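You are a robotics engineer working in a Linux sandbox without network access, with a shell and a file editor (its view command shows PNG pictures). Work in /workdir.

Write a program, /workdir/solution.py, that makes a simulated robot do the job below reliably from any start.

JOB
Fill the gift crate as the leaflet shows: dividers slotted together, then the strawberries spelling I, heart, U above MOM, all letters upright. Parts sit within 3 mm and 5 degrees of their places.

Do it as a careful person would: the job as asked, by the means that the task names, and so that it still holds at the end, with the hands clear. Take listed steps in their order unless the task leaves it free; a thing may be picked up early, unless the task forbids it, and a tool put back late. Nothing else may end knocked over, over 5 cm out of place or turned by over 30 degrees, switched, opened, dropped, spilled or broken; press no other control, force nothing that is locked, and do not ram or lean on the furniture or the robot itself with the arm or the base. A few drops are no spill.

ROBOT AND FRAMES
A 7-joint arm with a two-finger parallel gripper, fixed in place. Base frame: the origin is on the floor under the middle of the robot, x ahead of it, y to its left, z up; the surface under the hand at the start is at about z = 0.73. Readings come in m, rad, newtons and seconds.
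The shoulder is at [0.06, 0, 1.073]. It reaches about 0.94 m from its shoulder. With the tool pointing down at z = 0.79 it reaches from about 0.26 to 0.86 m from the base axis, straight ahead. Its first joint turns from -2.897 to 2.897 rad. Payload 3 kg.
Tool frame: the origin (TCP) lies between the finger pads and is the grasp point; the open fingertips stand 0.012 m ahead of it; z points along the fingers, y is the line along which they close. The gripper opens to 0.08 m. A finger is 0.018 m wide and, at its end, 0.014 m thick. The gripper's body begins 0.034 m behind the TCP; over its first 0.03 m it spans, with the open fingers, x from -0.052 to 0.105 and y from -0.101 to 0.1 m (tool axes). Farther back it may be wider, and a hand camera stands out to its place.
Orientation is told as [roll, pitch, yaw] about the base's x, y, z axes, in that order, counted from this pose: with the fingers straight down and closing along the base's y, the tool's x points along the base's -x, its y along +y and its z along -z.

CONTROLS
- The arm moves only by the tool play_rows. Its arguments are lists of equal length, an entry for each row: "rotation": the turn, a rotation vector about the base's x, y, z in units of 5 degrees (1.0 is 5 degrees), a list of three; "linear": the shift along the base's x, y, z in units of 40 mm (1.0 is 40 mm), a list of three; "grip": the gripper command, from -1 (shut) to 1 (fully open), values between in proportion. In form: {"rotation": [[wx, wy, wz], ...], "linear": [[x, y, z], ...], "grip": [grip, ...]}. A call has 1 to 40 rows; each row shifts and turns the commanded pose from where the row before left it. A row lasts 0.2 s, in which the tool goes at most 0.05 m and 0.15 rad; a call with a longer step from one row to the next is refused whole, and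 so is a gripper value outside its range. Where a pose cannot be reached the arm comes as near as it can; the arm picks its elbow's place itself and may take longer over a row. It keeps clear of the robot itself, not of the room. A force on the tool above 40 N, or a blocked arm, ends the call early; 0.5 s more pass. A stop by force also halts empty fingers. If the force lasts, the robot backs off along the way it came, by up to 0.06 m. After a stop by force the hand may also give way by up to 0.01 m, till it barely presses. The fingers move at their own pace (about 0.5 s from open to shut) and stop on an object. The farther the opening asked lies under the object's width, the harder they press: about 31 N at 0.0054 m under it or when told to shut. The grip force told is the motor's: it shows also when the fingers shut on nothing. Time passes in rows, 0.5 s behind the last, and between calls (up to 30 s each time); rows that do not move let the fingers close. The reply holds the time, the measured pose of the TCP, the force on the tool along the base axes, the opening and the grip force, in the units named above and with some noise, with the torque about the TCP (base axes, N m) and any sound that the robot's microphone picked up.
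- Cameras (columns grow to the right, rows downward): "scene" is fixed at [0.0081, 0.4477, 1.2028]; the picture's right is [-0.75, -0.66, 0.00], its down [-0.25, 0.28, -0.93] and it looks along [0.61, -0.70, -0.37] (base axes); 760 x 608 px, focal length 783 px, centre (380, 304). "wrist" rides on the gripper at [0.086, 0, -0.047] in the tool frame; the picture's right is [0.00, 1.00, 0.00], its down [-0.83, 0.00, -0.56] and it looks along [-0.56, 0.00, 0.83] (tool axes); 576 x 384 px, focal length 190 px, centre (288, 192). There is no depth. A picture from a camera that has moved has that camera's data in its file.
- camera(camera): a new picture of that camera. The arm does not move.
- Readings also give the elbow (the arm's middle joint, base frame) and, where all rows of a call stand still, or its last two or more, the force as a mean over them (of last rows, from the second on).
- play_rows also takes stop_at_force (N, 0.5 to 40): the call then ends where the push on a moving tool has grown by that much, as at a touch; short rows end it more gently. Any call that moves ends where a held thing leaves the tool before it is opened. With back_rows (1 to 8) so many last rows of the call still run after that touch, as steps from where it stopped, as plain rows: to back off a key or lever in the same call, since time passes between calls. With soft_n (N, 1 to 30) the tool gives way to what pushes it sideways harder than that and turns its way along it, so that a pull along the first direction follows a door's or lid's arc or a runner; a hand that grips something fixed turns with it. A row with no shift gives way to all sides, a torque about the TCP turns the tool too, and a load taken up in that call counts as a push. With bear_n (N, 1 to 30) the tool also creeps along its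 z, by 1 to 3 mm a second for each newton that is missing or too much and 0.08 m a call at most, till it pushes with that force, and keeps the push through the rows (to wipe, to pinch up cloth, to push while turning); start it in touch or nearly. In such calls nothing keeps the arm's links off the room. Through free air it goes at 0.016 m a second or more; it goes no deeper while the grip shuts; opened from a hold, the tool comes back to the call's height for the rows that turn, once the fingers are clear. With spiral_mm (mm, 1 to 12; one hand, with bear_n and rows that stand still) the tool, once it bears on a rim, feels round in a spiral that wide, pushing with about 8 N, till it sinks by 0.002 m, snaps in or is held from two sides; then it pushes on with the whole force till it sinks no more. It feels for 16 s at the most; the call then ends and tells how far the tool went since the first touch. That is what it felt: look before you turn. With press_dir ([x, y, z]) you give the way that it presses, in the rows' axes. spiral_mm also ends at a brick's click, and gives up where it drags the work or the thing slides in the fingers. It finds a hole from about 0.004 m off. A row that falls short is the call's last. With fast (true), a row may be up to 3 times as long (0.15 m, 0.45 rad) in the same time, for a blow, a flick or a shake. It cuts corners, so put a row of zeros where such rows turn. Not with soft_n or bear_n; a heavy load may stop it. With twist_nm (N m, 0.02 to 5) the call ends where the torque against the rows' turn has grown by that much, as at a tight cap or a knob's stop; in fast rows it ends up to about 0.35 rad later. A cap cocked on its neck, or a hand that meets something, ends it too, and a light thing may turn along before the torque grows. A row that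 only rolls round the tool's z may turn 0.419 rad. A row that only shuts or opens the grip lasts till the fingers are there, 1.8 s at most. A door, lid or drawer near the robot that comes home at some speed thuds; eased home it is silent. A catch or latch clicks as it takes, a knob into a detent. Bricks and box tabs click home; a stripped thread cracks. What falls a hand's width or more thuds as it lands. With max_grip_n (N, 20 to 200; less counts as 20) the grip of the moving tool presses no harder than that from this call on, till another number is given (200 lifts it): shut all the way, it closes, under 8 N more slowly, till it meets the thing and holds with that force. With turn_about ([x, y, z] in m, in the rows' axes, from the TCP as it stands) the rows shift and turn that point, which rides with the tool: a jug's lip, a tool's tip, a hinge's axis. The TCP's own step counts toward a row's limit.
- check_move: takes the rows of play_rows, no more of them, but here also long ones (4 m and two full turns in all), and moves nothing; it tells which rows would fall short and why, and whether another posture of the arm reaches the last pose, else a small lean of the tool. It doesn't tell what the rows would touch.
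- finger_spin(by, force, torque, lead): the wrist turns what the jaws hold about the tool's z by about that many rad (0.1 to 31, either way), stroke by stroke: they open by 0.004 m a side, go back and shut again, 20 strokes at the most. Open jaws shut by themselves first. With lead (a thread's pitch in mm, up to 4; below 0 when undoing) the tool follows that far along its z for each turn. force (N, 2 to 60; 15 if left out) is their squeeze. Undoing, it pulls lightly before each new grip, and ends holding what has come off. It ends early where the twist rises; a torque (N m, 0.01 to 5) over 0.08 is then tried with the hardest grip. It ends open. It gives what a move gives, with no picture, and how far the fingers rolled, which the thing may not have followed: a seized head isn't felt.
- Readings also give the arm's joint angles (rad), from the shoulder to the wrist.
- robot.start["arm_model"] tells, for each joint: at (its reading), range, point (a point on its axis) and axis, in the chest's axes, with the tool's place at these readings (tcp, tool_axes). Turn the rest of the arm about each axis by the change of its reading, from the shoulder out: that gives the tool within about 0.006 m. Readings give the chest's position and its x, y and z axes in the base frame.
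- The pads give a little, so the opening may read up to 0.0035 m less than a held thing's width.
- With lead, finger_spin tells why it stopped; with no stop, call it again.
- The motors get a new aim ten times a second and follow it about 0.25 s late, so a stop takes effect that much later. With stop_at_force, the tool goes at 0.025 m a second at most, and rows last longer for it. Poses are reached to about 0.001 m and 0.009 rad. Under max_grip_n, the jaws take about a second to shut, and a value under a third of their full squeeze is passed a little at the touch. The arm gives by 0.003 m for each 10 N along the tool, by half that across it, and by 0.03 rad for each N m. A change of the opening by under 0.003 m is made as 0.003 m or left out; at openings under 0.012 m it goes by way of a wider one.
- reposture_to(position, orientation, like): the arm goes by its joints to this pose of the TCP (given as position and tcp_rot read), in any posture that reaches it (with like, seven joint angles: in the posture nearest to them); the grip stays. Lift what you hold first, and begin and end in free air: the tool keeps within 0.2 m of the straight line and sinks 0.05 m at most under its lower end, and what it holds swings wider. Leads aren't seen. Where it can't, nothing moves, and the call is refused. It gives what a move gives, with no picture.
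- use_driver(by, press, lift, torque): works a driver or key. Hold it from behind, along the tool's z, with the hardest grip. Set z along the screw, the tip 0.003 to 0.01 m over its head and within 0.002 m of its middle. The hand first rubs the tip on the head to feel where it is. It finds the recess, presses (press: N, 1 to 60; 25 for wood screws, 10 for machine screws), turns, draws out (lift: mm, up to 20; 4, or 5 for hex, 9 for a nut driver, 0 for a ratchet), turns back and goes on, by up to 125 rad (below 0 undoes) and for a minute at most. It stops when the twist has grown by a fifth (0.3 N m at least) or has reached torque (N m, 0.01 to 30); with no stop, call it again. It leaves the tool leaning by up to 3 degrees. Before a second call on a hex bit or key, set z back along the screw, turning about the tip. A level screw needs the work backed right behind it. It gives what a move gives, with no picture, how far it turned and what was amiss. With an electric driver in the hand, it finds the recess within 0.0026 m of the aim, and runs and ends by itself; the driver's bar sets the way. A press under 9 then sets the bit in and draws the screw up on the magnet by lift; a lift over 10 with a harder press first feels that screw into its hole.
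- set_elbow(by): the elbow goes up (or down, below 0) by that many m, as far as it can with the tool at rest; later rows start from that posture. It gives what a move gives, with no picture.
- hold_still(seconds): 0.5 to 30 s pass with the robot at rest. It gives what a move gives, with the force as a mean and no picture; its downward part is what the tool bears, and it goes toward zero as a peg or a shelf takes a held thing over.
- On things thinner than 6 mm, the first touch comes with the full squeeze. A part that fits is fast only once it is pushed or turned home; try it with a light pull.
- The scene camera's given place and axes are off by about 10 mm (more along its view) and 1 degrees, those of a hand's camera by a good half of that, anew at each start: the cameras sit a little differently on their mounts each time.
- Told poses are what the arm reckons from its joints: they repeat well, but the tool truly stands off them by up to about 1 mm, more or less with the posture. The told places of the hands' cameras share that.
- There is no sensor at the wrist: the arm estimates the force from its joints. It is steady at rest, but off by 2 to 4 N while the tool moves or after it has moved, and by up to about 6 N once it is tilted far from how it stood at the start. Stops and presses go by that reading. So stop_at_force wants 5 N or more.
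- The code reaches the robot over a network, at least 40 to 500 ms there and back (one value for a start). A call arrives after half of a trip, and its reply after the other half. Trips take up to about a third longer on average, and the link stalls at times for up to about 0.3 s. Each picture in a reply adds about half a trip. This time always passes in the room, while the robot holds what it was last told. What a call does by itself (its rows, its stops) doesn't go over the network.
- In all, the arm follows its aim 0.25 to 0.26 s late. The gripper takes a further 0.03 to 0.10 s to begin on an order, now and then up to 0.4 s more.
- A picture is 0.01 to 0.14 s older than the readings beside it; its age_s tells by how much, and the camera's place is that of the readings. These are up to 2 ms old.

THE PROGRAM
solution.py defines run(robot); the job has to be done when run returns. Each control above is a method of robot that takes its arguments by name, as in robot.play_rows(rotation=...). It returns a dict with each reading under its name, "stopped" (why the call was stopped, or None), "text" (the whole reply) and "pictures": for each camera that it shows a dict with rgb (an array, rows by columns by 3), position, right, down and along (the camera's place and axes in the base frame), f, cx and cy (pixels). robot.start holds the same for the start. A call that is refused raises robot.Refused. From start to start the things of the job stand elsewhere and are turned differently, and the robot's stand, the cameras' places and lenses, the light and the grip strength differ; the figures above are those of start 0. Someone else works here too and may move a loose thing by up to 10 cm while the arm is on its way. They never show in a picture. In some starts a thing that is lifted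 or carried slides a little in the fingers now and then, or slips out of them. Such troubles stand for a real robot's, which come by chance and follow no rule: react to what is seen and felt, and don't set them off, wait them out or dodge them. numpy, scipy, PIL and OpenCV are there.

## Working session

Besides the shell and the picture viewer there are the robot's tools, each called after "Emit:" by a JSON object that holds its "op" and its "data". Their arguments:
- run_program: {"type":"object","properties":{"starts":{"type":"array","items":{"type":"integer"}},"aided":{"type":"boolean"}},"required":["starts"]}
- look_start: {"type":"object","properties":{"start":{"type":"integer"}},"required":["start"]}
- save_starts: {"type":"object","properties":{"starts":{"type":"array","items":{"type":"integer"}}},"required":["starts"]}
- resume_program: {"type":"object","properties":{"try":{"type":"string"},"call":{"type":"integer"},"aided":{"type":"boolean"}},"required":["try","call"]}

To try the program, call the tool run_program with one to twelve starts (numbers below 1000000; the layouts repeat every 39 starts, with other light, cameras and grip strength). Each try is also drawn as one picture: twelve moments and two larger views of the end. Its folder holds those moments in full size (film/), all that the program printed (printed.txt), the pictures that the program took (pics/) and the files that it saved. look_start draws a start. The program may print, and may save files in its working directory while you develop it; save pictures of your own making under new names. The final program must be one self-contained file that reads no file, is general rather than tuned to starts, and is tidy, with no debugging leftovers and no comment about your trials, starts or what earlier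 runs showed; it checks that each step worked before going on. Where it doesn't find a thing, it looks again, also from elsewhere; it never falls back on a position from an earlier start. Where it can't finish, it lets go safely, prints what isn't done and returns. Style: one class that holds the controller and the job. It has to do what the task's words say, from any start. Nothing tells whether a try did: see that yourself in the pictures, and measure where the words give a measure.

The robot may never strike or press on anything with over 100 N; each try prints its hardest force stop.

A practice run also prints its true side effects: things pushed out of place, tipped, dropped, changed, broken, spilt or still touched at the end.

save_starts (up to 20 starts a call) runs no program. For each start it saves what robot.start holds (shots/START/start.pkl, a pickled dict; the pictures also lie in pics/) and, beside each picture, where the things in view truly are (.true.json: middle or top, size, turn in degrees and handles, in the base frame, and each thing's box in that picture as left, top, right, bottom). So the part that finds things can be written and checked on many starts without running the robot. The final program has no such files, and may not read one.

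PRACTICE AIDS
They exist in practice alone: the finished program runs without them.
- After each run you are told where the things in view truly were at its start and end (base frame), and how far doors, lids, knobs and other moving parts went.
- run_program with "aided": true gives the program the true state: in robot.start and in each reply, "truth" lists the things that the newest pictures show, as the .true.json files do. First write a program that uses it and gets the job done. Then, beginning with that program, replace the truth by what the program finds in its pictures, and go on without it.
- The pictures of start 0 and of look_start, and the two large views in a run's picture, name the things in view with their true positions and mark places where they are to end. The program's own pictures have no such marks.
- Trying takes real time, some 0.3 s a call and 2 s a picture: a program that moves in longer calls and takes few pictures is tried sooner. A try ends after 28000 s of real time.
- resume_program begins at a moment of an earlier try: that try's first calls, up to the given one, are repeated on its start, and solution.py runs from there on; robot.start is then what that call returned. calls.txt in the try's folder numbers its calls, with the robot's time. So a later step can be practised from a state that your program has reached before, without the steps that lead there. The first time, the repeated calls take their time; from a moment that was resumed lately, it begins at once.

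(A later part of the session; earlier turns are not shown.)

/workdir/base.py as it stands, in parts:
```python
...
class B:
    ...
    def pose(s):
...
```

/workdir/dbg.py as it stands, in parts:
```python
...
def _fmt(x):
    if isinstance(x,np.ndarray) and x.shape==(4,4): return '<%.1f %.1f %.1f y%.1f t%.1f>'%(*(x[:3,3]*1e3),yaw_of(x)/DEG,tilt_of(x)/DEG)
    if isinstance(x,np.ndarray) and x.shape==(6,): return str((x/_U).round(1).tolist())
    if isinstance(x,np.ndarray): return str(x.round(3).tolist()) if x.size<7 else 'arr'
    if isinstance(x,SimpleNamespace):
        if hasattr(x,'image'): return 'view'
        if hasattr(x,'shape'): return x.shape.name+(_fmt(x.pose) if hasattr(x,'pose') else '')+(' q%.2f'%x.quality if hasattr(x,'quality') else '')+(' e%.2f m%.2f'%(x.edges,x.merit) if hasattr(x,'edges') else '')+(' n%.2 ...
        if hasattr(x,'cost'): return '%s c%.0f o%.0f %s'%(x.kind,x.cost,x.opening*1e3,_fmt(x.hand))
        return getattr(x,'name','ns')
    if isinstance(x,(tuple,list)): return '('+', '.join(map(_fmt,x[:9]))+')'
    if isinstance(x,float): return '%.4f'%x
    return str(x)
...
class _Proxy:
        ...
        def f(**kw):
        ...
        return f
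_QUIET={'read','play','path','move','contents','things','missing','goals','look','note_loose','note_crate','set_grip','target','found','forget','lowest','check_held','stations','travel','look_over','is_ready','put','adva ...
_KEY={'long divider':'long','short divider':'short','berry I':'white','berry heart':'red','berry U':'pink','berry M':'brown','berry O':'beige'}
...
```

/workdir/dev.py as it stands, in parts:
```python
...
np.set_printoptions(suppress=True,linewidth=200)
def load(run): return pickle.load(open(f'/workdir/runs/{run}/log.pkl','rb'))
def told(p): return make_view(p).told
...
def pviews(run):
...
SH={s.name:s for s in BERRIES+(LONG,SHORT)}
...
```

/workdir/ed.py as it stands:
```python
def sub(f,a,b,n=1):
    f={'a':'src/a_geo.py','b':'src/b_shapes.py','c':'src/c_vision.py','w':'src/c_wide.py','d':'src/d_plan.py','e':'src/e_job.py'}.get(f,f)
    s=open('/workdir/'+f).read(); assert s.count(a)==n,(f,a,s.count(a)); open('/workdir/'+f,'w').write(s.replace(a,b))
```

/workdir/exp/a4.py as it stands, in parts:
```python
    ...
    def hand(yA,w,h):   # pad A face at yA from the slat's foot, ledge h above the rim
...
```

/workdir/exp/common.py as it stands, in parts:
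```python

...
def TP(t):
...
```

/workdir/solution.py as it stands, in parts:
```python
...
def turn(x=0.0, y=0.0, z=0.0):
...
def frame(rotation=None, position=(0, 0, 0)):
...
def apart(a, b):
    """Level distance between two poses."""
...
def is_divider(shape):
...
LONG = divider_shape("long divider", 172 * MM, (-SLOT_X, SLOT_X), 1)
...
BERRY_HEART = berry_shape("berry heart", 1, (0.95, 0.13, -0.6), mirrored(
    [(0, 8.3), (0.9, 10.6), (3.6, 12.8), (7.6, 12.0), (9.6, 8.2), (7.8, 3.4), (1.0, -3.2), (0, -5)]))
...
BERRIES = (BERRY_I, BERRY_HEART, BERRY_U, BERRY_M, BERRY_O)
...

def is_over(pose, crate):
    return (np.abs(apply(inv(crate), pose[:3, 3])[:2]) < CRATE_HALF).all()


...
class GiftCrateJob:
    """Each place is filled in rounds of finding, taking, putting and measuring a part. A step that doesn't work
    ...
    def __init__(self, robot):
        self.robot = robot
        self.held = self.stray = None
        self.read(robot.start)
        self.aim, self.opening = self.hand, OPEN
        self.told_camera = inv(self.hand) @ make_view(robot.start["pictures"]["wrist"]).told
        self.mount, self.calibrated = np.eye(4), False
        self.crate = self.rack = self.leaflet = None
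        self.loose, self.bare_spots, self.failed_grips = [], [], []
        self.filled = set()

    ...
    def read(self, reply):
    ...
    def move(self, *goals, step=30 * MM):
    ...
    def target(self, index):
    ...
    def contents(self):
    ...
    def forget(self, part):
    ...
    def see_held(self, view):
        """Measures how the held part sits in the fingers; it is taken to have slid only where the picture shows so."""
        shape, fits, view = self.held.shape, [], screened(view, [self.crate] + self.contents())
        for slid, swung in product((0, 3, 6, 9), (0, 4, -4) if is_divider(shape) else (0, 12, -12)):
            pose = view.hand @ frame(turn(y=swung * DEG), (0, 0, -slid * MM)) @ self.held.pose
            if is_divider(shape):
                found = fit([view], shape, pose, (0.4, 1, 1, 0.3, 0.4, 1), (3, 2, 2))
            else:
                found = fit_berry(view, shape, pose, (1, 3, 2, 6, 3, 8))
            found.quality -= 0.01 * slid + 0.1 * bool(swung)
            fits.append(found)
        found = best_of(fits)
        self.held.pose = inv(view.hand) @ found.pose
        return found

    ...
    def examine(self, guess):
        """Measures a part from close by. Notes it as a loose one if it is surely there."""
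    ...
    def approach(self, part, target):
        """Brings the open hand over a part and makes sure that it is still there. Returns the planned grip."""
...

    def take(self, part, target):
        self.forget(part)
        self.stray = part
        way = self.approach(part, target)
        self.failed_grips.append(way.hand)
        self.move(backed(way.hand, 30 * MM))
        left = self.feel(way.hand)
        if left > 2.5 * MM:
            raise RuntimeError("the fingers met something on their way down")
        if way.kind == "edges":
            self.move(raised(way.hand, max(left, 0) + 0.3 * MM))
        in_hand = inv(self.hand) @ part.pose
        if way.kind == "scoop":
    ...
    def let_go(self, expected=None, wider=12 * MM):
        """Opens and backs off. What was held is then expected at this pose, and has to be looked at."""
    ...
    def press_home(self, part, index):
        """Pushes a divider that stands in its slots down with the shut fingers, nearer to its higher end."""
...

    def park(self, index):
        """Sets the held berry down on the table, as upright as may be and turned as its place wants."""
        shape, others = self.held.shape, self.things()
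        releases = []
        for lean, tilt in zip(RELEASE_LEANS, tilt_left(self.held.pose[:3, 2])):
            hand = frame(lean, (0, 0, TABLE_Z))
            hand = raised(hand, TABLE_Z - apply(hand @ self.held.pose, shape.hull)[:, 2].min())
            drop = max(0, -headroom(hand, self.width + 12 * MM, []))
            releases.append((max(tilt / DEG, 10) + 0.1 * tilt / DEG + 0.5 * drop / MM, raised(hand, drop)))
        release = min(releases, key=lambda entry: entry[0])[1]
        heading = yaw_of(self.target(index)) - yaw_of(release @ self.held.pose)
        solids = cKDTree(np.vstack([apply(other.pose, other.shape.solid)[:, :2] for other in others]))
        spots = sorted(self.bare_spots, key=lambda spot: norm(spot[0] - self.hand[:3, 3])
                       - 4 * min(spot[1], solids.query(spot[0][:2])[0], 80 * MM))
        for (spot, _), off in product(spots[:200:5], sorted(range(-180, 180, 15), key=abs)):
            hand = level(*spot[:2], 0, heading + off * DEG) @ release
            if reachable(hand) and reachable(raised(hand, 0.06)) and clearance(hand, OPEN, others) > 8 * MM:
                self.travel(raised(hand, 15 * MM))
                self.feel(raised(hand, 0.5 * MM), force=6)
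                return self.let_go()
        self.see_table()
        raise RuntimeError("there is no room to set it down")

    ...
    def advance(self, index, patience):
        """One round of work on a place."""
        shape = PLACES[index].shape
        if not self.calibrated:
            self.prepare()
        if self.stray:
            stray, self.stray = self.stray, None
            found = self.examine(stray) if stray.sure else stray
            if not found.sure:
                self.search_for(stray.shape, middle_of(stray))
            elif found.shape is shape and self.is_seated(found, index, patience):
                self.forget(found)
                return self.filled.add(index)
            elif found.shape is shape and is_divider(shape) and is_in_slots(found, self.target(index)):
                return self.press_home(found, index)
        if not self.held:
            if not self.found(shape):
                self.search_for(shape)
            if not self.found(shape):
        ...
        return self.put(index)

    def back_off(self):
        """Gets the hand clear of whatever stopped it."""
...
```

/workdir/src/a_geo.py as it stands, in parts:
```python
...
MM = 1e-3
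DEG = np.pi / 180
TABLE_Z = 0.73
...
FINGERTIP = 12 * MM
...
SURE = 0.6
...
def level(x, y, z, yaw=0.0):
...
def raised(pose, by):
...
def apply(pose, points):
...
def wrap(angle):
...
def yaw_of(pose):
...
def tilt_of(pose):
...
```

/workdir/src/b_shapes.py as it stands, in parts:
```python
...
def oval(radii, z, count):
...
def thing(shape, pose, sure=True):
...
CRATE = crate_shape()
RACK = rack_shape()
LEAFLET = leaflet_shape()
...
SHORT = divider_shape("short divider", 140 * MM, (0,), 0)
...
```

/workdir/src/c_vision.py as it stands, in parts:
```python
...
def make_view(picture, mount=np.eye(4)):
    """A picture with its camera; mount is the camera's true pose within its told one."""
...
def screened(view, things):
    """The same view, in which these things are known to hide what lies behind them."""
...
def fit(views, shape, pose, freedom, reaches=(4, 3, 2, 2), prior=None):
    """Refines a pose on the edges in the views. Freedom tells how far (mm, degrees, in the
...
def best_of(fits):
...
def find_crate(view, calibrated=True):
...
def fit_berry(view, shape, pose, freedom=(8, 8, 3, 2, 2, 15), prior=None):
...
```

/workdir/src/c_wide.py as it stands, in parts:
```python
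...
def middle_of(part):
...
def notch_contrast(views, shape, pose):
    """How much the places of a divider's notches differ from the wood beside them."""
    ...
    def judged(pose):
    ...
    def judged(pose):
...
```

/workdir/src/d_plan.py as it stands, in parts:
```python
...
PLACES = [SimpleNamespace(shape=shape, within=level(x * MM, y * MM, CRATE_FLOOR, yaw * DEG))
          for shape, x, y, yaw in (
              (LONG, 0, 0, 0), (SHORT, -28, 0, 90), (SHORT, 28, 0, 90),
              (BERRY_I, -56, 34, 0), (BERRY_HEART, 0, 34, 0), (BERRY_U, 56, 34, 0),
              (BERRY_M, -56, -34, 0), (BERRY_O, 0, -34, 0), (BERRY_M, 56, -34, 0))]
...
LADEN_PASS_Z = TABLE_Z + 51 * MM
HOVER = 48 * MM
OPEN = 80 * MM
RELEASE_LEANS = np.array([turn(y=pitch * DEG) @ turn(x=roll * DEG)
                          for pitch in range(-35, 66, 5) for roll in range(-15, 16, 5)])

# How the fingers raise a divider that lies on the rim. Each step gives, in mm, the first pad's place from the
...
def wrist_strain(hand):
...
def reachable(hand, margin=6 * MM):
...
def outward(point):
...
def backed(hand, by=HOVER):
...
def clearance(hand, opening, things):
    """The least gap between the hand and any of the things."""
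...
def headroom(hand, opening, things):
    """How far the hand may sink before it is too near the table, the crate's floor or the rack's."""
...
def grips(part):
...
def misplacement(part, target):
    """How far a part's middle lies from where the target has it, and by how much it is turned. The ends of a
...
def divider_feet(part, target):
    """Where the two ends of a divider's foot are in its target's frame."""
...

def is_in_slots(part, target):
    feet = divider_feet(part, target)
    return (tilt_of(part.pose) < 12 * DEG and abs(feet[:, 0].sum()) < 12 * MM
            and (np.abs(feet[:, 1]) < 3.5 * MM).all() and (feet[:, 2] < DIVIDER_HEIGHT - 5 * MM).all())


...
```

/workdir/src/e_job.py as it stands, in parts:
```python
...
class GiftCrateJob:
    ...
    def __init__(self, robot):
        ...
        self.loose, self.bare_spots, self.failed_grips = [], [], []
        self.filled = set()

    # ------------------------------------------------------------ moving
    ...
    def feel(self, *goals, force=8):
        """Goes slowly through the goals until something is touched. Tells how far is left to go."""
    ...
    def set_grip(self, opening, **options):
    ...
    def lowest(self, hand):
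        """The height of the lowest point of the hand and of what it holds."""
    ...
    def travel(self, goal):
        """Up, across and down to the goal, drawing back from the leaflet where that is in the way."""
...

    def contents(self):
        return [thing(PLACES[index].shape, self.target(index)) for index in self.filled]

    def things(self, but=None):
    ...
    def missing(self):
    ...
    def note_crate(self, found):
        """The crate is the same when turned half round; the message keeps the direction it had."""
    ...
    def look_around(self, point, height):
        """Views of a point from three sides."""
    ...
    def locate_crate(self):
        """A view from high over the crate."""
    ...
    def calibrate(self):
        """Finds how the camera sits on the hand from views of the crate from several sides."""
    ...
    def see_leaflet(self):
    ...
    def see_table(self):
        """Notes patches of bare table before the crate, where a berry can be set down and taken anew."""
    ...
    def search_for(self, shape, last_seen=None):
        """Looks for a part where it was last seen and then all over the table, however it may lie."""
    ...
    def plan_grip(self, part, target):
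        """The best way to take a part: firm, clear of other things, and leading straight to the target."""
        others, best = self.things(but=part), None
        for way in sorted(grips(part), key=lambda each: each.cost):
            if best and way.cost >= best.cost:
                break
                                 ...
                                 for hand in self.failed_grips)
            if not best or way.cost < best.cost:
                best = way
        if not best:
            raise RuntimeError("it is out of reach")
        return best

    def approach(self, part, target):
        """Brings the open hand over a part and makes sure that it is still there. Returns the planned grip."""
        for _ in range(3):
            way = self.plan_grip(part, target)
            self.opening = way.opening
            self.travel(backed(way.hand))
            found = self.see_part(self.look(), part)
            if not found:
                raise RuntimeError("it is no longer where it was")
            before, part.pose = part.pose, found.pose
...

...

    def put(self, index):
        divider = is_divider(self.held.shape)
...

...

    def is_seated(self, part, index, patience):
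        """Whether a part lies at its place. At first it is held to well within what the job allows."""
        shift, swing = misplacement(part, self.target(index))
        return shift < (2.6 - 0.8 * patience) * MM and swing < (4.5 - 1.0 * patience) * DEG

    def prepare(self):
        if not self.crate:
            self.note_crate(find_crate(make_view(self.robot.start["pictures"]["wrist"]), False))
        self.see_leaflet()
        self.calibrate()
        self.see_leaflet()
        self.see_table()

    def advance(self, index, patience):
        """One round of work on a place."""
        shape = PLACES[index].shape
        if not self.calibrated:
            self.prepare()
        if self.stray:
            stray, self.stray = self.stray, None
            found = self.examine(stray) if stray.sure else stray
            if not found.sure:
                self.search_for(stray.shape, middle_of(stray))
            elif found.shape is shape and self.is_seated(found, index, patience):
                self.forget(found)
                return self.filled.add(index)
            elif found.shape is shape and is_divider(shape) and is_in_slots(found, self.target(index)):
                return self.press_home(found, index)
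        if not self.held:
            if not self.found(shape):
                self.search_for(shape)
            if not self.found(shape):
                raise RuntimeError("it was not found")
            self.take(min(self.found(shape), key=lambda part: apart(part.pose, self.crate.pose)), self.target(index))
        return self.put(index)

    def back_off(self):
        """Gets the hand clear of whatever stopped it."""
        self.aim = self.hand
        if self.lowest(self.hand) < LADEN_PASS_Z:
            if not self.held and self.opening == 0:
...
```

```bash
cd /workdir; sed -n 45,130p src/a_geo.py; cat src/c_wide.py
```

```text
    if rotation is not None:
        pose[:3, :3] = rotation
    return pose


def level(x, y, z, yaw=0.0):
    return frame(turn(z=yaw), (x, y, z))


def raised(pose, by):
    return level(0, 0, by) @ pose


def from_twist(twist):
    return frame(turn(*twist[3:]), twist[:3])


def to_twist(pose):
    return np.r_[pose[:3, 3], Rotation.from_matrix(pose[:3, :3]).as_rotvec()]


def apply(pose, points):
    return np.asarray(points) @ pose[:3, :3].T + pose[:3, 3]


def unit(vectors):
    return vectors / np.maximum(norm(vectors, axis=-1, keepdims=True), 1e-12)


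def wrap(angle):
    return (angle + np.pi) % (2 * np.pi) - np.pi


def yaw_of(pose):
    return np.arctan2(pose[1, 0] - pose[0, 1], pose[0, 0] + pose[1, 1])


def tilt_of(pose):
    return np.arccos(np.clip(pose[2, 2], -1, 1))


def apart(a, b):
    """Level distance between two poses."""
    return norm(a[:2, 3] - b[:2, 3])


def swing_between(a, b):
    return norm(to_twist(inv(a) @ b)[3:])


def azimuth(point):
    return np.arctan2(point[1] - SHOULDER[1], point[0] - SHOULDER[0])


def box(x0, x1, y0, y1, z0, z1):
    return np.sort(np.array([[x0, y0, z0], [x1, y1, z1]]), axis=0)


def blocked(points, eye, boxes):
    """Which of the points have one of the boxes between them and the eye."""
    ray = eye - points
    ray = np.where(np.abs(ray) < 1e-9, 1e-9, ray)[:, None]
    a = (boxes[:, 0] + 1e-4 - points[:, None]) / ray
    b = (boxes[:, 1] - 1e-4 - points[:, None]) / ray
    enter, leave = np.minimum(a, b).max(2), np.maximum(a, b).min(2)
    return ((enter < leave) & (leave > 0) & (enter < 1)).any(1)


def gap_to_boxes(points, boxes):
    """The least distance from any of the points to any of the boxes, below zero for a point inside."""
    outside = np.maximum(boxes[:, 0] - points[:, None], points[:, None] - boxes[:, 1])
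    return (norm(np.maximum(outside, 0), axis=2) + np.minimum(outside.max(2), 0)).min()


def corners_of(boxes):
    return np.stack([np.where(ends, boxes[:, 1], boxes[:, 0]) for ends in product((0, 1), repeat=3)], 1)



# ---------------------------------------------------------------- parts that lie anyhow

def poses_from(rotations, middles, shape):
    poses = np.tile(np.eye(4), (len(middles), 1, 1))
    poses[:, :3, :3] = rotations.as_matrix()
    poses[:, :3, 3] = middles - poses[:, :3, :3] @ shape.middle
    return poses


def middle_of(part):
    return apply(part.pose, part.shape.middle)


def pixels_of(view, poses, points):
    """Pixels of the points for each of many poses, and the eye's place in each pose's frame."""
    cameras = (inv(view.pose) @ poses).astype(np.float32)
    local = points.astype(np.float32) @ cameras[:, :3, :3].transpose(0, 2, 1) + cameras[:, None, :3, 3]
    return project(view, local), -np.einsum("nij,ni->nj", cameras[:, :3, :3], cameras[:, :3, 3])


def swarm(merit, shape, poses, spread):
    """The best pose that random steps from these lead to. The steps (mm, degrees) shrink from round
    to round, while the poorer poses are given up."""
    chance, spread = np.random.default_rng(len(poses)), np.array(spread) * [MM, MM, MM, DEG, DEG, DEG]
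    merits = np.concatenate([merit(poses[k:k + 3000]) for k in range(0, len(poses), 3000)])
    for stage, count in enumerate((200, 150, 100, 60, 40, 25, 15, 10, 8)):
        best = np.argsort(-merits)[:count]
        brood = min(2400 // len(best), 100)
        steps = chance.normal(size=(len(best), brood, 6)) * chance.random((len(best), brood, 1)) * spread * 0.85 ** stage
        steps[:, 0] = 0
        steps = steps.reshape(-1, 6)
        tried = np.repeat(poses[best], brood, 0) @ poses_from(Rotation.from_rotvec(steps[:, 3:]),
                                                              shape.middle + steps[:, :3], shape)
        merits = merit(tried).reshape(-1, brood)
        poses, merits = tried.reshape(-1, brood, 4, 4)[np.arange(len(best)), merits.argmax(1)], merits.max(1)
    return poses[np.argsort(-merits)]


def colour_odds(view, colour, spread):
    """From 1 where a pixel is far likelier on a thing of this colour than elsewhere in the picture, to -1."""
    colours, step = np.dstack([view.chroma, view.light]), np.array([0.04, 0.04, 0.15])
    cells = np.ravel_multi_index(np.clip(colours / step + 24, 0, 47).astype(int).transpose(2, 0, 1), (48,) * 3)
    usual = gaussian_filter(np.bincount(cells.ravel(), minlength=48 ** 3).reshape((48,) * 3) / cells.size, 0.8)
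    usual = usual.ravel()[cells] / step.prod() + 0.05
    own = np.exp(-(((colours - colour) / spread) ** 2).sum(2) / 2) / (np.prod(spread) * (2 * np.pi) ** 1.5)
    return ((own - usual) / (own + usual)).astype(np.float32)


def covered(view, pose, hulls):
    """The pixels that these convex clouds of points cover."""
    mask = np.zeros(view.light.shape, np.uint8)
    for points in hulls:
        local = apply(inv(view.pose) @ pose, points)
        if (local[:, 2] > 0.01).all():
            cv2.fillConvexPoly(mask, cv2.convexHull(np.round(project(view, local)).astype(np.int32)), 1)
    return mask > 0


def berry_merit(views, shape, known):
    """Rates poses by how well the berry's coat, cup, leaves and letter cover pixels that look so."""
    looks = []
    for view in views:
        coat = colour_odds(view, shape.colour - [0, 0, 0.2], np.r_[0.045 + 0.09 * np.abs(shape.colour[:2]), 0.45])
        cup, gap = colour_odds(view, CUP_COLOUR, (0.08, 0.06, 0.4)), colour_odds(view, GAP_COLOUR, (0.12, 0.09, 0.4))
        leaf = cv2.dilate(colour_odds(view, LEAF_COLOUR, (0.1, 0.2, 0.4)), np.ones((3, 3)))
        stroke = np.clip(cv2.morphologyEx(shape.letter_sign * view.light, cv2.MORPH_TOPHAT, np.ones((9, 9))) / 0.3 - 1, 0, 1)
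        stroke = cv2.dilate(stroke, np.ones((3, 3)))
        maps = np.array([np.maximum(coat, stroke - 0.6), cup, gap, leaf + 0.6, stroke - 0.4])
        for other in known:
            if other.shape.body is not None:
                maps[:, covered(view, other.pose, [other.shape.solid])] = -0.4
        maps[:, covered(view, view.hand, corners_of(view.screens[0][1]))] = 0
        looks.append([cv2.GaussianBlur(each, (0, 0), 1.0) for each in maps])
    letter, normals = shape.points[::3], shape.normals[::3]

    def merit(poses):
        total = 0
        for view, maps in zip(views, looks):
            pixels, eyes = pixels_of(view, poses, np.vstack([shape.skin, letter]))
            towards = unit(eyes - shape.middle)
            shown = np.hstack([shape.shown[NEAREST_DIRECTION.query(towards)[1]],
                               0.35 / len(letter) * np.maximum(towards @ normals.T, 0)])
            kinds = np.r_[shape.kinds, [LETTER] * len(letter)]
            for kind, each in enumerate(maps):
                total += (sample(each, pixels[:, kinds == kind]) * shown[:, kinds == kind]).sum(1)
        return total / len(views)
    return merit


def known_edges(view, known):
    """The pixels that lie on the straight edges of known things, or on the leaflet."""
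    mask = np.zeros(view.light.shape, np.uint8)
    for other in known:
        if other.shape is LEAFLET:
            mask |= covered(view, other.pose, corners_of(other.shape.boxes))
        elif other.shape.body is None:
            _, pixels, normals, _ = visible_edges(view, other.shape, other.pose)
            ends = pixels[:, None] + np.array([[-4], [4]]) * (normals[:, None, ::-1] * [1, -1])
            cv2.polylines(mask, np.round(ends).astype(np.int32), False, 1, 2)
    return mask


def face_points(shape):
    x = shape.length / 2 - 5 * MM
    return np.array([(u, 0, v * DIVIDER_HEIGHT) for u in np.linspace(-x, x, 10) for v in (0.27, 0.73)])


def divider_merit(views, shape, known):
    """Rates poses by how well the slat's edges lie on edges that no known thing explains, and its faces on
    even, pale wood."""
    points, directions, faces, face = shape.points[::3], shape.directions[::3], shape.faces[::3], face_points(shape)
    maps = []
    for view in views:
        tensor = slope_images(view, 1.3)[1]
        pale = colour_odds(view, SLAT_COLOUR, (0.045, 0.06, 0.45)) - 0.5 * norm(tensor, axis=2)
        for other in known:
            if is_divider(other.shape) or other.shape is LEAFLET:
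                pale[covered(view, other.pose, corners_of(other.shape.boxes))] = -0.3
        maps.append((tensor * (1 - 0.8 * known_edges(view, known)[..., None].astype(np.float32)), pale))

    def merit(poses):
        total = 0
        for view, (tensor, pale) in zip(views, maps):
            pixels, eyes = pixels_of(view, poses, np.vstack([points, points + MM * directions, face]))
            pixels, ahead, inside = np.split(pixels, [len(points), 2 * len(points)], axis=1)
            facing = sum((eyes[:, None, k] - points[:, k]) * faces[:, k] > 0 for k in range(3)) > 0
            tx, ty = unit(ahead - pixels).transpose(2, 0, 1)
            along = (sample(tensor, pixels) * np.dstack([ty * ty - tx * tx, -2 * tx * ty])).sum(2)
            total += 0.7 * (along * facing).sum(1) / np.maximum(facing.sum(1), 1) + 0.3 * sample(pale, inside).mean(1)
        return total / len(views)
    return merit


def sunk_into(other, points):
    """How deep each cloud of points reaches into the other thing, beyond a millimetre."""
    local = apply(inv(other.pose), points).astype(np.float32)
    depth = 0
    for low, high in other.shape.boxes:
        inside = np.minimum(local - low, high - local)
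        depth = np.maximum(depth, np.minimum(np.minimum(inside[..., 0], inside[..., 1]), inside[..., 2]).max(-1) - MM)
    return depth


def pose_rating(views, shape, known):
    """Rates poses by the pictures, less what speaks against them: floating high, or lying within a solid."""
    merit = (divider_merit if is_divider(shape) else berry_merit)(views, shape, known)
    solids = [other for other in known if other.shape.body is None and other.shape is not LEAFLET]

    def rating(poses):
        points = shape.solid[::5] @ poses[:, :3, :3].transpose(0, 2, 1) + poses[:, None, :3, 3]
        lowest = points[..., 2].min(1) - TABLE_Z
        sunk = sum(sunk_into(other, points) for other in solids)
        return merit(poses) - 20 * np.abs(lowest - np.clip(lowest, -MM, 45 * MM)) - 40 * sunk
    return rating


def scattered(shape, near, radius):
    """Many poses, any way up, within the radius of a point."""
    chance, count = np.random.default_rng(0), 30000 if is_divider(shape) else 8000
    angle, distance = chance.uniform(0, 2 * np.pi, count), radius * np.sqrt(chance.random(count))
    middles = np.c_[near[0] + distance * np.cos(angle), near[1] + distance * np.sin(angle),
                    TABLE_Z + chance.uniform(2, 50, count) * MM]
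    if is_divider(shape):
        angles = chance.uniform(-1, 1, (count, 3)) * [np.pi, 15 * DEG, np.pi]
        return poses_from(Rotation.from_euler("xyz", angles), middles, shape)
    return poses_from(Rotation.random(count, chance), middles, shape)


def notch_contrast(views, shape, pose):
    """How much the places of a divider's notches differ from the wood beside them."""
    sides = np.unique(shape.notches * [1, 0, 1], axis=0)
    notches = np.c_[np.round(sides[:, 0] / SLOT_X) * SLOT_X, sides[:, 1:]]
    total = 0
    for view in views:
        camera = inv(view.pose) @ pose
        face_on = unit(inv(camera)[:3, 3] - notches)[:, 1]
        inside, beside = (sample(np.dstack([view.light, 2 * view.chroma]), project(view, apply(camera, points)))
                          for points in (notches, notches + 3.5 * (sides - notches)))
        total += np.mean(np.minimum(norm(inside - beside, axis=1), 0.5) * face_on ** 2 * in_sight(view, pose, notches))
    return total


def divider_judge(views, shape, known):
    """Fits a divider, and judges it by those of its edges that are its own and by whether its faces are wood."""
    masks, face = [known_edges(view, known) for view in views], face_points(shape)

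    def judged(pose):
        found = fit(views, shape, pose, (4, 4, 4, 12, 12, 12), (5, 4, 3, 2, 2))
        own = np.concatenate([mask[tuple(np.clip(match.pixels.round(), 0, view.size - 1).astype(int).T[::-1])] == 0
                              for view, mask, match in zip(views, masks, found.matches)])
        wood = np.concatenate([sample(woodness(view), project(view, apply(inv(view.pose) @ found.pose, face)))
                               [in_sight(view, found.pose, face)] for view in views])
        found.edges = found.good[own].sum() / max(own.sum(), 0.65 * len(own), 90)
        found.merit = wood.sum() / max(len(wood), 10)
        found.quality = found.edges * min(1, found.merit / 0.7)
        found.sure = found.quality > 0.62
        return found
    return judged


def berry_judge(views, shape, rating):
    """Fits a berry, and judges it by its edges and its colours."""
    def judged(pose):
        found = fit(views, shape, pose, (4, 4, 4, 12, 12, 12), (5, 4, 3, 2, 2))
        found.edges, found.merit = found.quality, rating(found.pose[None])[0]
        found.quality = 0.65 * found.edges + 0.35 * found.merit
        found.sure = found.edges > 0.5 and found.merit > 0.2
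        return found
    return judged


def find_anyhow(views, guess, known, radius):
    """The likeliest pose of a part within the radius of the guessed one, whichever way up it lies."""
    shape, divider = guess.shape, is_divider(guess.shape)
    rating = pose_rating(views, shape, known)
    views = [screened(view, known) for view in views]
    judged = divider_judge(views, shape, known) if divider else berry_judge(views, shape, rating)
    found = judged(guess.pose)
    if found.quality < 0.72:
        spread = (25, 8, 8, 40, 8, 8) if divider else (8, 8, 8, 35, 35, 35)
        rough = swarm(rating, shape, scattered(shape, middle_of(guess), radius), spread)
        found = best_of([found] + [judged(pose) for pose in rough])
    if divider:
        flipped = found.pose @ frame(turn(x=np.pi), 2 * shape.middle)
        found.notch = [notch_contrast(views, shape, pose) + 0.03 * pose[2, 2] for pose in (found.pose, flipped)]
        if found.notch[1] > found.notch[0]:
            notch = found.notch
            found = judged(flipped)
            found.notch = notch
    return found
```

```bash
cd /workdir; cat > t21.py <<'E'
from dev import *
V=pviews('020_start8'); L=load('020_start8'); f=[r for t,r in L if t=='find'][-1]; s=V[-1].state
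part=thing(SHORT,f['pose']); rack=thing(RACK,s['rack']); print((inv(rack.pose)@part.pose).round(3)); print([t for t in V[-2].truth if 'rack' in t['name'] or 'stand' in t['name']], rack.pose[:3,3], yaw_of(rack.pose)/DEG)
others=[thing(CRATE,s['crate']),rack,thing(LEAFLET,s['leaflet'])]
for w in grips(part):
    l=-min(headroom(w.hand,w.opening,others),0); h=raised(w.hand,l)
    if l<7*MM: print(round(w.cost),w.opening,round(l*1e3,1),w.spare,reachable(h),(apply(inv(rack.pose),h[:3,3])*1e3).round())
E
python t21.py | head -40; cat exp.sh; ls exp
```

```text
[[-1.    -0.001  0.026 -0.048]
 [ 0.026  0.022  0.999  0.064]
 [-0.002  1.    -0.022  0.003]
 [ 0.     0.     0.     1.   ]]
[{'name': 'divider rack', 'centre': [0.347, 0.613, 0.738], 'size': [0.19, 0.12, 0.016], 'yaw': -61.0, 'tilt': 0, 'foot_top_z': [0.73, 0.746]}] [0.34965565 0.61348721 0.72979924] 120.60277932502719
#!/bin/bash
cd /workdir; cat src/[a-z]_*.py dbg.py exp/common.py exp/$1.py > solution.py; python -m py_compile solution.py && echo built
a1.py
a2.py
a3.py
a4.py
b1.py
b2.py
common.py
d1.py
```

```bash
cd /workdir; cat > t22.py <<'E'
from dev import *
import sys
KEY={'berry I':'white','berry heart':'red','berry U':'pink','berry M':'brown','berry O':'beige'}
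def variant(view,shape,held,free,lik):
    fits=[]
    for slid in (0,3,6,9):
        pose=view.hand@level(0,0,-slid*MM)@held
        f=fit_berry(view,shape,pose,free) if lik else fit([view],shape,pose,free,(3,2,2,2)); f.quality-=.01*slid; fits.append(f)
    return best_of(fits)
VAR=[((1,3,2,6,3,8),1),((1,3,2,.5,.5,4),1),((1,3,2,.5,.5,4),0),((.3,1,2,.3,.3,2),0),((.3,.3,2,.3,.3,.3),0)]
E=[]
for run in sys.argv[1:]:
    for k,v in enumerate(pviews(run)):
        s=v.state
        if s['held'] and 'berry' in s['held'][0] and v.truth:
            shape=SH[s['held'][0]]; T=[t for t in v.truth if t['name'].startswith(KEY[shape.name])]
            t=min(T,key=lambda t:norm(t['centre']-v.hand[:3,3]))
            view=screened(v,[thing(CRATE,s['crate'])]+[thing(PLACES[i].shape,s['crate']@PLACES[i].within) for i in s['filled']])
            row=[]
            for pose in [v.hand@s['held'][1]]+[variant(view,shape,s['held'][1],*a).pose for a in VAR]:
                d=pose[:3,:3].T@(apply(pose,[0,MM,19*MM])-t['centre'])*1e3
                row.append(np.r_[d,wrap(2*(yaw_of(pose)-t['yaw']*DEG))/2/DEG,tilt_of(pose)/DEG])
            E.append(row)
E=np.array(E); print(len(E))
for k in range(E.shape[1]): print((['prior']+VAR)[k],'mean',E[:,k].mean(0).round(2),'std',E[:,k].std(0).round(2),'max',np.abs(E[:,k]).max(0).round(1))
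E
python t22.py 019_start2 020_start4 020_start5 020_start6
```

```text
25
prior mean [-0.15 -0.79  1.26 -0.48  0.29] std [0.57 0.78 0.99 1.84 0.14] max [1.1 2.3 3.4 9.  0.6]
((1, 3, 2, 6, 3, 8), 1) mean [-0.14 -0.17  0.36  0.16  1.67] std [0.48 0.75 0.56 1.06 1.07] max [1.  1.6 1.7 2.6 4.1]
((1, 3, 2, 0.5, 0.5, 4), 1) mean [-0.1  -0.32  0.36  0.01  0.44] std [0.51 0.71 0.54 0.94 0.23] max [1.2 1.7 1.3 2.6 1.2]
((1, 3, 2, 0.5, 0.5, 4), 0) mean [-0.1  -0.33  0.38  0.    0.45] std [0.51 0.71 0.55 0.94 0.22] max [1.2 1.7 1.3 2.6 1.2]
((0.3, 1, 2, 0.3, 0.3, 2), 0) mean [-0.1  -0.28  0.42 -0.23  0.36] std [0.52 0.73 0.49 1.37 0.18] max [1.3 1.7 1.3 6.1 0.8]
((0.3, 0.3, 2, 0.3, 0.3, 0.3), 0) mean [-0.11 -0.58  0.62 -0.47  0.37] std [0.5  0.75 0.54 1.83 0.21] max [1.3 2.1 1.6 8.9 0.8]
```

```bash
cd /workdir; cat > e1.py <<'E'
from ed import sub
# held part: no tilt hypotheses for berries
sub('e','''        shape, fits, view = self.held.shape, [], screened(view, [self.crate] + self.contents())
        for slid, swung in product((0, 3, 6, 9), (0, 4, -4) if is_divider(shape) else (0, 12, -12)):
            pose = view.hand @ frame(turn(y=swung * DEG), (0, 0, -slid * MM)) @ self.held.pose
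            if is_divider(shape):
                found = fit([view], shape, pose, (0.4, 1, 1, 0.3, 0.4, 1), (3, 2, 2))
            else:
                found = fit_berry(view, shape, pose, (1, 3, 2, 6, 3, 8))
            found.quality -= 0.01 * slid + 0.1 * bool(swung)
''','''        shape, fits, view = self.held.shape, [], screened(view, [self.crate] + self.contents())
        swings, freedom = ((0, 4, -4), (0.4, 1, 1, 0.3, 0.4, 1)) if is_divider(shape) else ((0,), (1, 3, 2, 0.5, 0.5, 4))
        for slid, swung in product((0, 3, 6, 9), swings):
            pose = view.hand @ frame(turn(y=swung * DEG), (0, 0, -slid * MM)) @ self.held.pose
            found = fit([view], shape, pose, freedom, (3, 2, 2, 2))
            found.quality -= 0.01 * slid + 0.1 * bool(swung)
''')
# grip / take split
sub('e','''    def take(self, part, target):
        self.forget(part)
        self.stray = part
        way = self.approach(part, target)
''','''    def grip(self, part, target):
        """Shuts the fingers on a part where it lies. Returns the way that it is held."""
        self.forget(part)
        self.stray = part
        way = self.approach(part, target)
''')
sub('e','''        self.stray = None
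        self.move(raised(self.aim, 12 * MM), step=6 * MM)
''','''        self.stray = None
        return way

    def take(self, part, target):
        way = self.grip(part, target)
        self.move(raised(self.aim, 12 * MM), step=6 * MM)
''')
sub('e','''    def park(self, index):''','''    def nudge(self, part, index):
        """Slides a berry that stands in its cell to its place. The fingers only reach its top, too little to lift it."""
        self.grip(part, self.target(index))
        self.failed_grips.pop()
        goal = self.target(index) @ inv(self.held.pose)
        self.move(raised(goal, self.aim[2, 3] - goal[2, 3] + 0.5 * MM), step=2 * MM)
        self.let_go(self.target(index), wider=10 * MM)

    def park(self, index):''')
sub('e','''                return self.press_home(found, index)
''','''                return self.press_home(found, index)
            elif found.shape is shape and not is_divider(shape) and is_in_cell(found, self.target(index)):
                return self.nudge(found, index)
''')
sub('d','''def is_over(pose, crate):''','''def is_in_cell(part, target):
    return tilt_of(part.pose) < 8 * DEG and apart(part.pose, target) < 16 * MM


def is_over(pose, crate):''')
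E
python e1.py
cat > mkres.py <<'E'
# mkres.py RUN CALL EXP : solution.py that restores the job's state of that moment and runs exp/EXP.py
import sys,glob,pickle,numpy as np
run,call,exp=sys.argv[1],int(sys.argv[2]),sys.argv[3]
L=[r for t,r in pickle.load(open(f'runs/{run}/log.pkl','rb')) if t not in('find','start')]
s=L[call-1]['state']
def lit(x):
    if isinstance(x,np.ndarray): return 'np.array(%r)'%x.tolist()
    if isinstance(x,dict): return '{'+','.join('%r:%s'%(k,lit(v)) for k,v in x.items())+'}'
    if isinstance(x,(list,tuple)): return '['+','.join(map(lit,x))+']'
    return repr(x if not isinstance(x,np.floating) else float(x))
src=''.join(open(f).read() for f in sorted(glob.glob('src/[a-z]_*.py')))+open('dbg.py').read()
src+='\n_S='+lit(s)+'''
_SH={s.name:s for s in BERRIES+(LONG,SHORT)}
def _restore(j):
    s=_S; j.mount=s['mount']; j.calibrated=True; j.crate=thing(CRATE,s['crate']); j.filled=set(s['filled'])
    j.rack=s['rack'] is not None and thing(RACK,s['rack']) or None; j.leaflet=s['leaflet'] is not None and thing(LEAFLET,s['leaflet']) or None
    j.loose=[thing(_SH[n],p) for n,p in s['loose']]; j.stray=s['stray'] and thing(_SH[s['stray'][0]],s['stray'][1])
    if s['held']: j.held=SimpleNamespace(shape=_SH[s['held'][0]],pose=s['held'][1],direct=True); j.opening=0.0
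    else: j.opening=min(s['width'],.08)
_orig=GiftCrateJob.run
'''+open(f'exp/{exp}.py').read()+'''
def _run(j): _restore(j); experiment(j)
GiftCrateJob.run=_run
'''
open('solution.py','w').write(src); compile(src,'s','exec'); print('ok')
E
cat > exp/n1.py <<'E'
def experiment(j):
    base=PLACES[4].within.copy(); part=j.examine(thing(BERRY_HEART,j.target(4)))
    for x,y,a in ((0,0,0),(0,3,0),(2,0,6),(-2,-3,-6),(0,0,0),(0,0,25),(0,0,-20),(0,0,0)):
        PLACES[4].within=base@level(x*MM,y*MM,0,a*DEG)
        try: j.nudge(part,4)
        except RuntimeError as e: print(e); j.back_off()
        part=j.examine(j.stray); j.stray=None
        w=inv(j.target(4))@part.pose; print((x,y,a),np.r_[w[:3,3]*1e3,yaw_of(w)/DEG].round(1),_fmt(j.crate.pose))
E
python mkres.py 020_start6 226 n1; sed -n '224,228p' runs/020_start6/calls.txt | cut -c1-100
```

```text
ok
224 467.7 s camera
225 471.6 s play_rows
226 471.9 s camera
227 480.0 s play_rows
228 480.4 s camera
```

Emit:
{"op": "resume_program", "data": {"try": "020_start6", "call": 226, "aided": true}}

```text
start 6: the program ran to its end; ended at 731 s after 126 calls; force stops 0; side effects: none; picture: runs/021_start6/film.png
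truly, at the start (base frame, m): gift crate middle [0.563, -0.025, 0.745], turned 161.0 degrees; long divider middle [0.669, 0.228, 0.75], turned -94.0 degrees; short divider middle [0.589, 0.234, 0.75], turned -94.0 degrees; short divider middle [0.629, 0.231, 0.75], turned -94.0 degrees; white letter strawberry middle [0.61, -0.367, 0.753], turned -75.0 degrees; red heart strawberry middle [0.514, -0.214, 0.749], turned -22.0 degrees; pink letter strawberry middle [0.688, -0.226, 0.752], turned -81.0 degrees; brown letter strawberry middle [0.689, -0.297, 0.753], turned -101.0 degrees; beige letter strawberry middle [0.69, -0.366, 0.753], turned -67.0 degrees; brown letter strawberry middle [0.609, -0.298, 0.753], turned -84.0 degrees; divider rack middle [0.629, 0.231, 0.738], turned -94.0 degrees
truly, at the end (base frame, m): gift crate middle [0.567, -0.022, 0.745], turned 161.0 degrees; long divider middle [0.567, -0.022, 0.748], turned 161.0 degrees; short divider middle [0.54, -0.013, 0.748], turned -109.0 degrees; short divider middle [0.594, -0.031, 0.748], turned -109.0 degrees; white letter strawberry middle [0.526, 0.029, 0.755], turned -19.0 degrees; red heart strawberry middle [0.579, 0.01, 0.755], turned -20.0 degrees; pink letter strawberry middle [0.688, -0.226, 0.752], turned -81.0 degrees; brown letter strawberry middle [0.689, -0.297, 0.753], turned -101.0 degrees; beige letter strawberry middle [0.69, -0.366, 0.753], turned -67.0 degrees; brown letter strawberry middle [0.609, -0.298, 0.753], turned -84.0 degrees; divider rack middle [0.629, 0.231, 0.738], turned -95.0 degrees; crate leaflet middle [0.886, -0.067, 0.863], turned -87.0 degrees; baking tray middle [0.648, -0.297, 0.735], turned -89.0 degrees
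(0, 0, 0) [ 0.5 -1.1  0.  -1.6] <567.9 -21.7 729.9 y-19.1 t0.1>
(0, 3, 0) [ 0.6 -1.5  0.  -1.5] <567.7 -21.6 729.8 y-19.1 t0.1>
(2, 0, 6) [ 0.4  0.1  0.  -0.8] <567.7 -21.7 729.8 y-19.1 t0.1>
(-2, -3, -6) [ 0.9 -1.1  0.  -1.4] <567.8 -21.7 729.9 y-19.1 t0.1>
(0, 0, 0) [ 1.5 -2.   0.  -4.2] <567.7 -21.6 729.8 y-19.1 t0.1>
(0, 0, 25) [ 0.9 -0.6  0.  -1.6] <567.8 -21.5 729.9 y-19.1 t0.1>
(0, 0, -20) [ 0.3  0.4  0.  -1.6] <567.8 -21.8 729.9 y-19.1 t0.1>
(0, 0, 0) [ 0.9 -1.2  0.  -1.7] <567.8 -21.6 729.9 y-19.1 t0.1>
ERR 0,0,0/0 -0,0,0/0 0,-0,0/0 1,-0,0/0 1,-1,0/-1 125,-188,-2/-62 186,-214,-2/-65 228,-252,-2/-48 74,-214,-2/-65
calls 126 pics 35 cpu 18
```

```bash
cd /workdir; cat > e2.py <<'E'
from ed import sub
s=open('src/e_job.py').read()
a=s.index('    def is_seated(self'); 
s=s[:a]+'''    def is_seated(self, part, index, patience):
        """Whether a part lies at its place. At first it is held to well within what the job allows."""
        shift, swing = misplacement(part, self.target(index))
        return shift < (2.5 - 0.7 * patience) * MM and swing < (4.3 - 1.0 * patience) * DEG

    def prepare(self):
        if not self.crate:
            self.note_crate(find_crate(make_view(self.robot.start["pictures"]["wrist"]), False))
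        self.see_leaflet()
        self.calibrate()
        self.see_leaflet()
        self.see_table()

    def advance(self, index, patience):
        """One round of work on a place."""
        shape = PLACES[index].shape
        if not self.calibrated:
            self.prepare()
        if self.stray:
            stray, self.stray = self.stray, None
            found = self.examine(stray) if stray.sure else stray
            if not found.sure:
                self.search_for(stray.shape, middle_of(stray))
            elif found.shape is shape and self.is_seated(found, index, patience):
                self.forget(found)
                return self.filled.add(index)
            elif found.shape is shape and is_nearly_home(found, self.target(index)):
                return (self.press_home if is_divider(shape) else self.nudge)(found, index)
        if not self.held:
            if not self.found(shape):
                self.search_for(shape)
            if not self.found(shape):
                raise RuntimeError("it was not found")
            part = min(self.found(shape), key=lambda each: apart(each.pose, self.crate.pose))
            if self.plan_grip(part, self.target(index)).cost > HOPELESS:
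                return self.drag(part)
            self.take(part, self.target(index))
        return self.put(index)

    def back_off(self):
        """Gets the hand clear of whatever stopped it."""
        self.aim = self.hand
        if self.lowest(self.hand) < LADEN_PASS_Z:
            if not self.held and self.opening == 0:
                self.set_grip(self.width + 10 * MM)
            self.move(backed(self.aim, 30 * MM), step=10 * MM)

    def attempt(self, name, step, *arguments):
        """Gives what a step gives. Where it doesn't work, says why, and the next attempt first backs off."""
        try:
            if self.troubled:
                self.troubled = False
                self.back_off()
            return step(*arguments)
        except (RuntimeError, ValueError, cv2.error, self.robot.Refused) as trouble:
            print(f"{name}: {trouble}")
            self.troubled = True
            return None

    def fill(self, index):
        name = PLACES[index].shape.name
        for count in range(ROUNDS):
            self.attempt(name, self.advance, index, np.clip((14 - count) / 8, 0, 1))
            if index in self.filled:
                return True
        for _ in range(3):
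            if self.held:
                self.attempt(name, self.set_down)
        return False

    def review(self):
        """Looks the filled crate over. Gives the places whose berries seem to have been disturbed."""
        self.locate_crate()
        views = self.look_around(self.crate.pose[:3, 3], 0.13)
        self.note_crate(fit([screened(view, self.contents()) for view in views], CRATE, self.crate.pose,
                            (3, 3, 0.5, 0.1, 0.1, 3), (2, 2)))
        doubtful = []
        for index in sorted(self.filled):
            if not is_divider(PLACES[index].shape):
                others = [self.crate] + self.contents(but=index)
                found = fit([screened(view, others) for view in views], PLACES[index].shape, self.target(index),
                            (4, 4, 0.3, 0.3, 0.3, 8))
                if found.quality < SURE or not self.is_seated(found, index, patience=0.5):
                    doubtful.append(index)
        return doubtful

    def withdraw(self):
        self.move(raised(self.aim, max(0, TABLE_Z + 0.2 - self.aim[2, 3])))

    def run(self):
        for index, place in enumerate(PLACES):
            if not self.fill(index) and is_divider(place.shape):
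                break
        else:
            for _ in range(3):
                doubtful = self.attempt("last look", self.review)
                if doubtful == []:
                    break
                for index in doubtful or []:
                    self.filled.remove(index)
                    self.stray = thing(PLACES[index].shape, self.target(index))
                    self.fill(index)
        self.attempt("hand", self.withdraw)
        undone = [shape.name for shape in self.missing()]
        print(f"Not in place: {', '.join(undone)}." if undone else "The crate is filled.")


def run(robot):
    GiftCrateJob(robot).run()
'''
open('src/e_job.py','w').write(s)
sub('e','''        self.filled = set()
''','''        self.filled, self.troubled = set(), False
''')
sub('e','''    def contents(self):
        return [thing(PLACES[index].shape, self.target(index)) for index in self.filled]''','''    def contents(self, but=None):
        return [thing(PLACES[index].shape, self.target(index)) for index in self.filled - {but}]''')
sub('e','''        others, best = self.things(but=part), None
        for way in sorted(grips(part), key=lambda each: each.cost):
            if best and way.cost >= best.cost:''','''        others, best = self.things(but=part), SimpleNamespace(cost=np.inf)
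        for way in sorted(grips(part), key=lambda each: each.cost):
            if way.cost >= best.cost:''')
sub('e','''            if not best or way.cost < best.cost:
                best = way
        if not best:
            raise RuntimeError("it is out of reach")
        return best

    def approach(self, part, target):
        """Brings the open hand over a part and makes sure that it is still there. Returns the planned grip."""
        for _ in range(3):
            way = self.plan_grip(part, target)
            self.opening = way.opening
            self.travel(backed(way.hand))
            found''','''            if way.cost < best.cost:
                best = way
        return best

    def hover(self, part, target):
        way = self.plan_grip(part, target)
        if way.cost == np.inf:
            raise RuntimeError("the fingers can't get at it")
        self.opening = way.opening
        self.travel(backed(way.hand))
        return way

    def approach(self, part, target):
        """Brings the open hand over a part and makes sure that it is still there. Returns the planned grip."""
        for _ in range(3):
            self.hover(part, target)
            found''')
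sub('e','''        way = self.plan_grip(part, target)
        self.opening = way.opening
        self.travel(backed(way.hand))
        return way

    def scoop''','''        return self.hover(part, target)

    def drag(self, part):
        """Draws a part that leaves the fingers no room away from its neighbours, with the shut fingers on top of it."""
        others, outline = self.things(but=part), apply(part.pose, part.shape.solid)
        neighbours = cKDTree(np.vstack([apply(other.pose, np.vstack([other.shape.solid, other.shape.points]))[:, :2]
                                        for other in others if other.shape is not LEAFLET]))
        middle = middle_of(part)
        top = outline[norm(outline[:, :2] - middle[:2], axis=1) < 20 * MM, 2].max()
        hands = [level(*middle[:2], top + FINGERTIP, yaw * DEG) for yaw in range(0, 360, 15)]
        hand = max(hands, key=lambda each: reachable(each) - 0.01 * wrist_strain(each)
                   + 100 * min(clearance(each, 0, others), 5 * MM))
        shift = max(oval((35 * MM, 35 * MM), 0, 16), key=lambda each: -0.1 * each @ outward(middle) + sum(
            np.minimum(neighbours.query((outline + share * each)[:, :2])[0], 25 * MM).mean() for share in (0.2, 0.5, 1)))
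        self.forget(part)
        self.stray, self.opening = part, 0.0
        self.travel(raised(hand, 20 * MM))
        self.feel(raised(hand, -6 * MM), force=6)
        self.move(frame(None, shift) @ raised(self.aim, -1 * MM), step=6 * MM)
        self.stray = thing(part.shape, frame(None, shift) @ part.pose)
        self.move(backed(self.aim), step=15 * MM)

    def scoop''')
sub('e','''    def put(self, index):''','''    def set_down(self):
        """Lowers what is held until it touches, on bare table if any is known, and lets go."""
        if self.bare_spots:
            spot, _ = max(self.bare_spots, key=lambda each: each[1])
            self.travel(frame(self.aim[:3, :3], spot + [0, 0, 0.1]))
            self.bare_spots = [each for each in self.bare_spots if norm(each[0] - spot) > 80 * MM]
        self.feel(raised(self.aim, TABLE_Z - self.lowest(self.aim)), force=6)
        self.let_go()

    def put(self, index):''')
sub('d','''OPEN = 80 * MM
''','''OPEN = 80 * MM
HOPELESS = 130
ROUNDS = 22
''')
sub('d','''def is_in_slots(part, target):
    feet = divider_feet(part, target)
''','''def is_nearly_home(part, target):
    """Whether a berry stands upright in its cell, or a divider in its slots."""
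    if not is_divider(part.shape):
        return tilt_of(part.pose) < 8 * DEG and apart(part.pose, target) < 16 * MM
    feet = divider_feet(part, target)
''')
sub('d','''def is_in_cell(part, target):
    return tilt_of(part.pose) < 8 * DEG and apart(part.pose, target) < 16 * MM


''','')
sub('w','''        found.notch = [notch_contrast(views, shape, pose) + 0.03 * pose[2, 2] for pose in (found.pose, flipped)]
        if found.notch[1] > found.notch[0]:
            notch = found.notch
            found = judged(flipped)
            found.notch = notch
''','''        as_found, over = (notch_contrast(views, shape, pose) + 0.03 * pose[2, 2] for pose in (found.pose, flipped))
        if over > as_found:
            found = judged(flipped)
''')
sub('dbg.py',"if hasattr(x,'cost'): return","if hasattr(x,'cost') and hasattr(x,'kind'): return")
sub('dbg.py',"'put','advance'","'put','attempt','hover','advance'")
E
python e2.py
cat > exp/go.py <<'E'
def experiment(j):
    if not j.stray and not j.held and 'STRAY' in globals(): j.stray=STRAY(j)
    j.see_table() if not j.held else None
    _orig(j)
E
cat > exp/g8.py <<'E'
def experiment(j):
    j.stray=thing(SHORT,level(.308,.535,.732,119*DEG)); j.see_table(); _orig(j)
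E
python mkres.py 020_start8 139 g8
```

```text
ok
```

Emit:
{"op": "resume_program", "data": {"try": "020_start8", "call": 139, "aided": true}}

```text
start 8: the program ran to its end; ended at 1252 s after 379 calls; force stops 0; side effects: none; picture: runs/022_start8/film.png
truly, at the start (base frame, m): gift crate middle [0.47, 0.376, 0.745], turned -34.0 degrees; long divider middle [0.381, 0.632, 0.75], turned -60.0 degrees; short divider middle [0.311, 0.593, 0.75], turned -60.0 degrees; short divider middle [0.346, 0.613, 0.75], turned -60.0 degrees; white letter strawberry middle [0.751, 0.165, 0.753], turned -31.0 degrees; red heart strawberry middle [0.637, 0.249, 0.753], turned -146.0 degrees; pink letter strawberry middle [0.709, 0.32, 0.752], turned -37.0 degrees; brown letter strawberry middle [0.759, 0.27, 0.753], turned -57.0 degrees; beige letter strawberry middle [0.807, 0.221, 0.753], turned -23.0 degrees; brown letter strawberry middle [0.702, 0.214, 0.753], turned -40.0 degrees; divider rack middle [0.346, 0.613, 0.738], turned -60.0 degrees; baking tray middle [0.729, 0.241, 0.735], turned -45.0 degrees; crate leaflet middle [0.688, 0.648, 0.863], turned -39.0 degrees
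truly, at the end (base frame, m): gift crate middle [0.471, 0.378, 0.745], turned -34.0 degrees; long divider middle [0.471, 0.377, 0.748], turned -34.0 degrees; short divider middle [0.308, 0.535, 0.732], turned -61.0 degrees; short divider middle [0.447, 0.393, 0.748], turned -124.0 degrees; white letter strawberry middle [0.751, 0.165, 0.753], turned -31.0 degrees; red heart strawberry middle [0.637, 0.249, 0.753], turned -146.0 degrees; pink letter strawberry middle [0.709, 0.32, 0.752], turned -37.0 degrees; brown letter strawberry middle [0.759, 0.27, 0.753], turned -57.0 degrees; beige letter strawberry middle [0.807, 0.221, 0.753], turned -23.0 degrees; brown letter strawberry middle [0.702, 0.214, 0.753], turned -40.0 degrees; divider rack middle [0.349, 0.615, 0.738], turned -61.0 degrees; crate leaflet middle [0.688, 0.648, 0.863], turned -39.0 degrees
long divider: it was not found
short divider: the fingers met something on their way down
short divider: the fingers met something on their way down
short divider: the fingers met something on their way down
short divider: the fingers met something on their way down
short divider: the fingers met something on their way down
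short divider: the fingers met something on their way down
short divider: the fingers met something on their way down
short divider: the fingers met something on their way down
short divider: the fingers met something on their way down
short divider: the fingers met something on their way down
short divider: the fingers met something on their way down
short divider: the fingers met something on their way down
short divider: the fingers met something on their way down
short divider: the fingers met something on their way down
short divider: the fingers met something on their way down
short divider: the fingers met something on their way down
short divider: the fingers met something on their way down
short divider: the fingers met something on their way down
short divider: the fingers met something on their way down
short divider: the fingers met something on their way down
short divider: the fingers met something on their way down
short divider: the fingers met something on their way down
short divider: the fingers met something on their way down
Not in place: short divider, berry I, berry heart, berry U, berry M, berry O, berry M.
ERR 1,-1,0/0 -1,0,0/0 -1,56,0/0 407,-55,-2/3 210,-49,-2/-112 174,50,-2/-3 339,26,-2/-6 366,91,-2/11 227,26,-2/-6
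calls 379 pics 143 cpu 114
```

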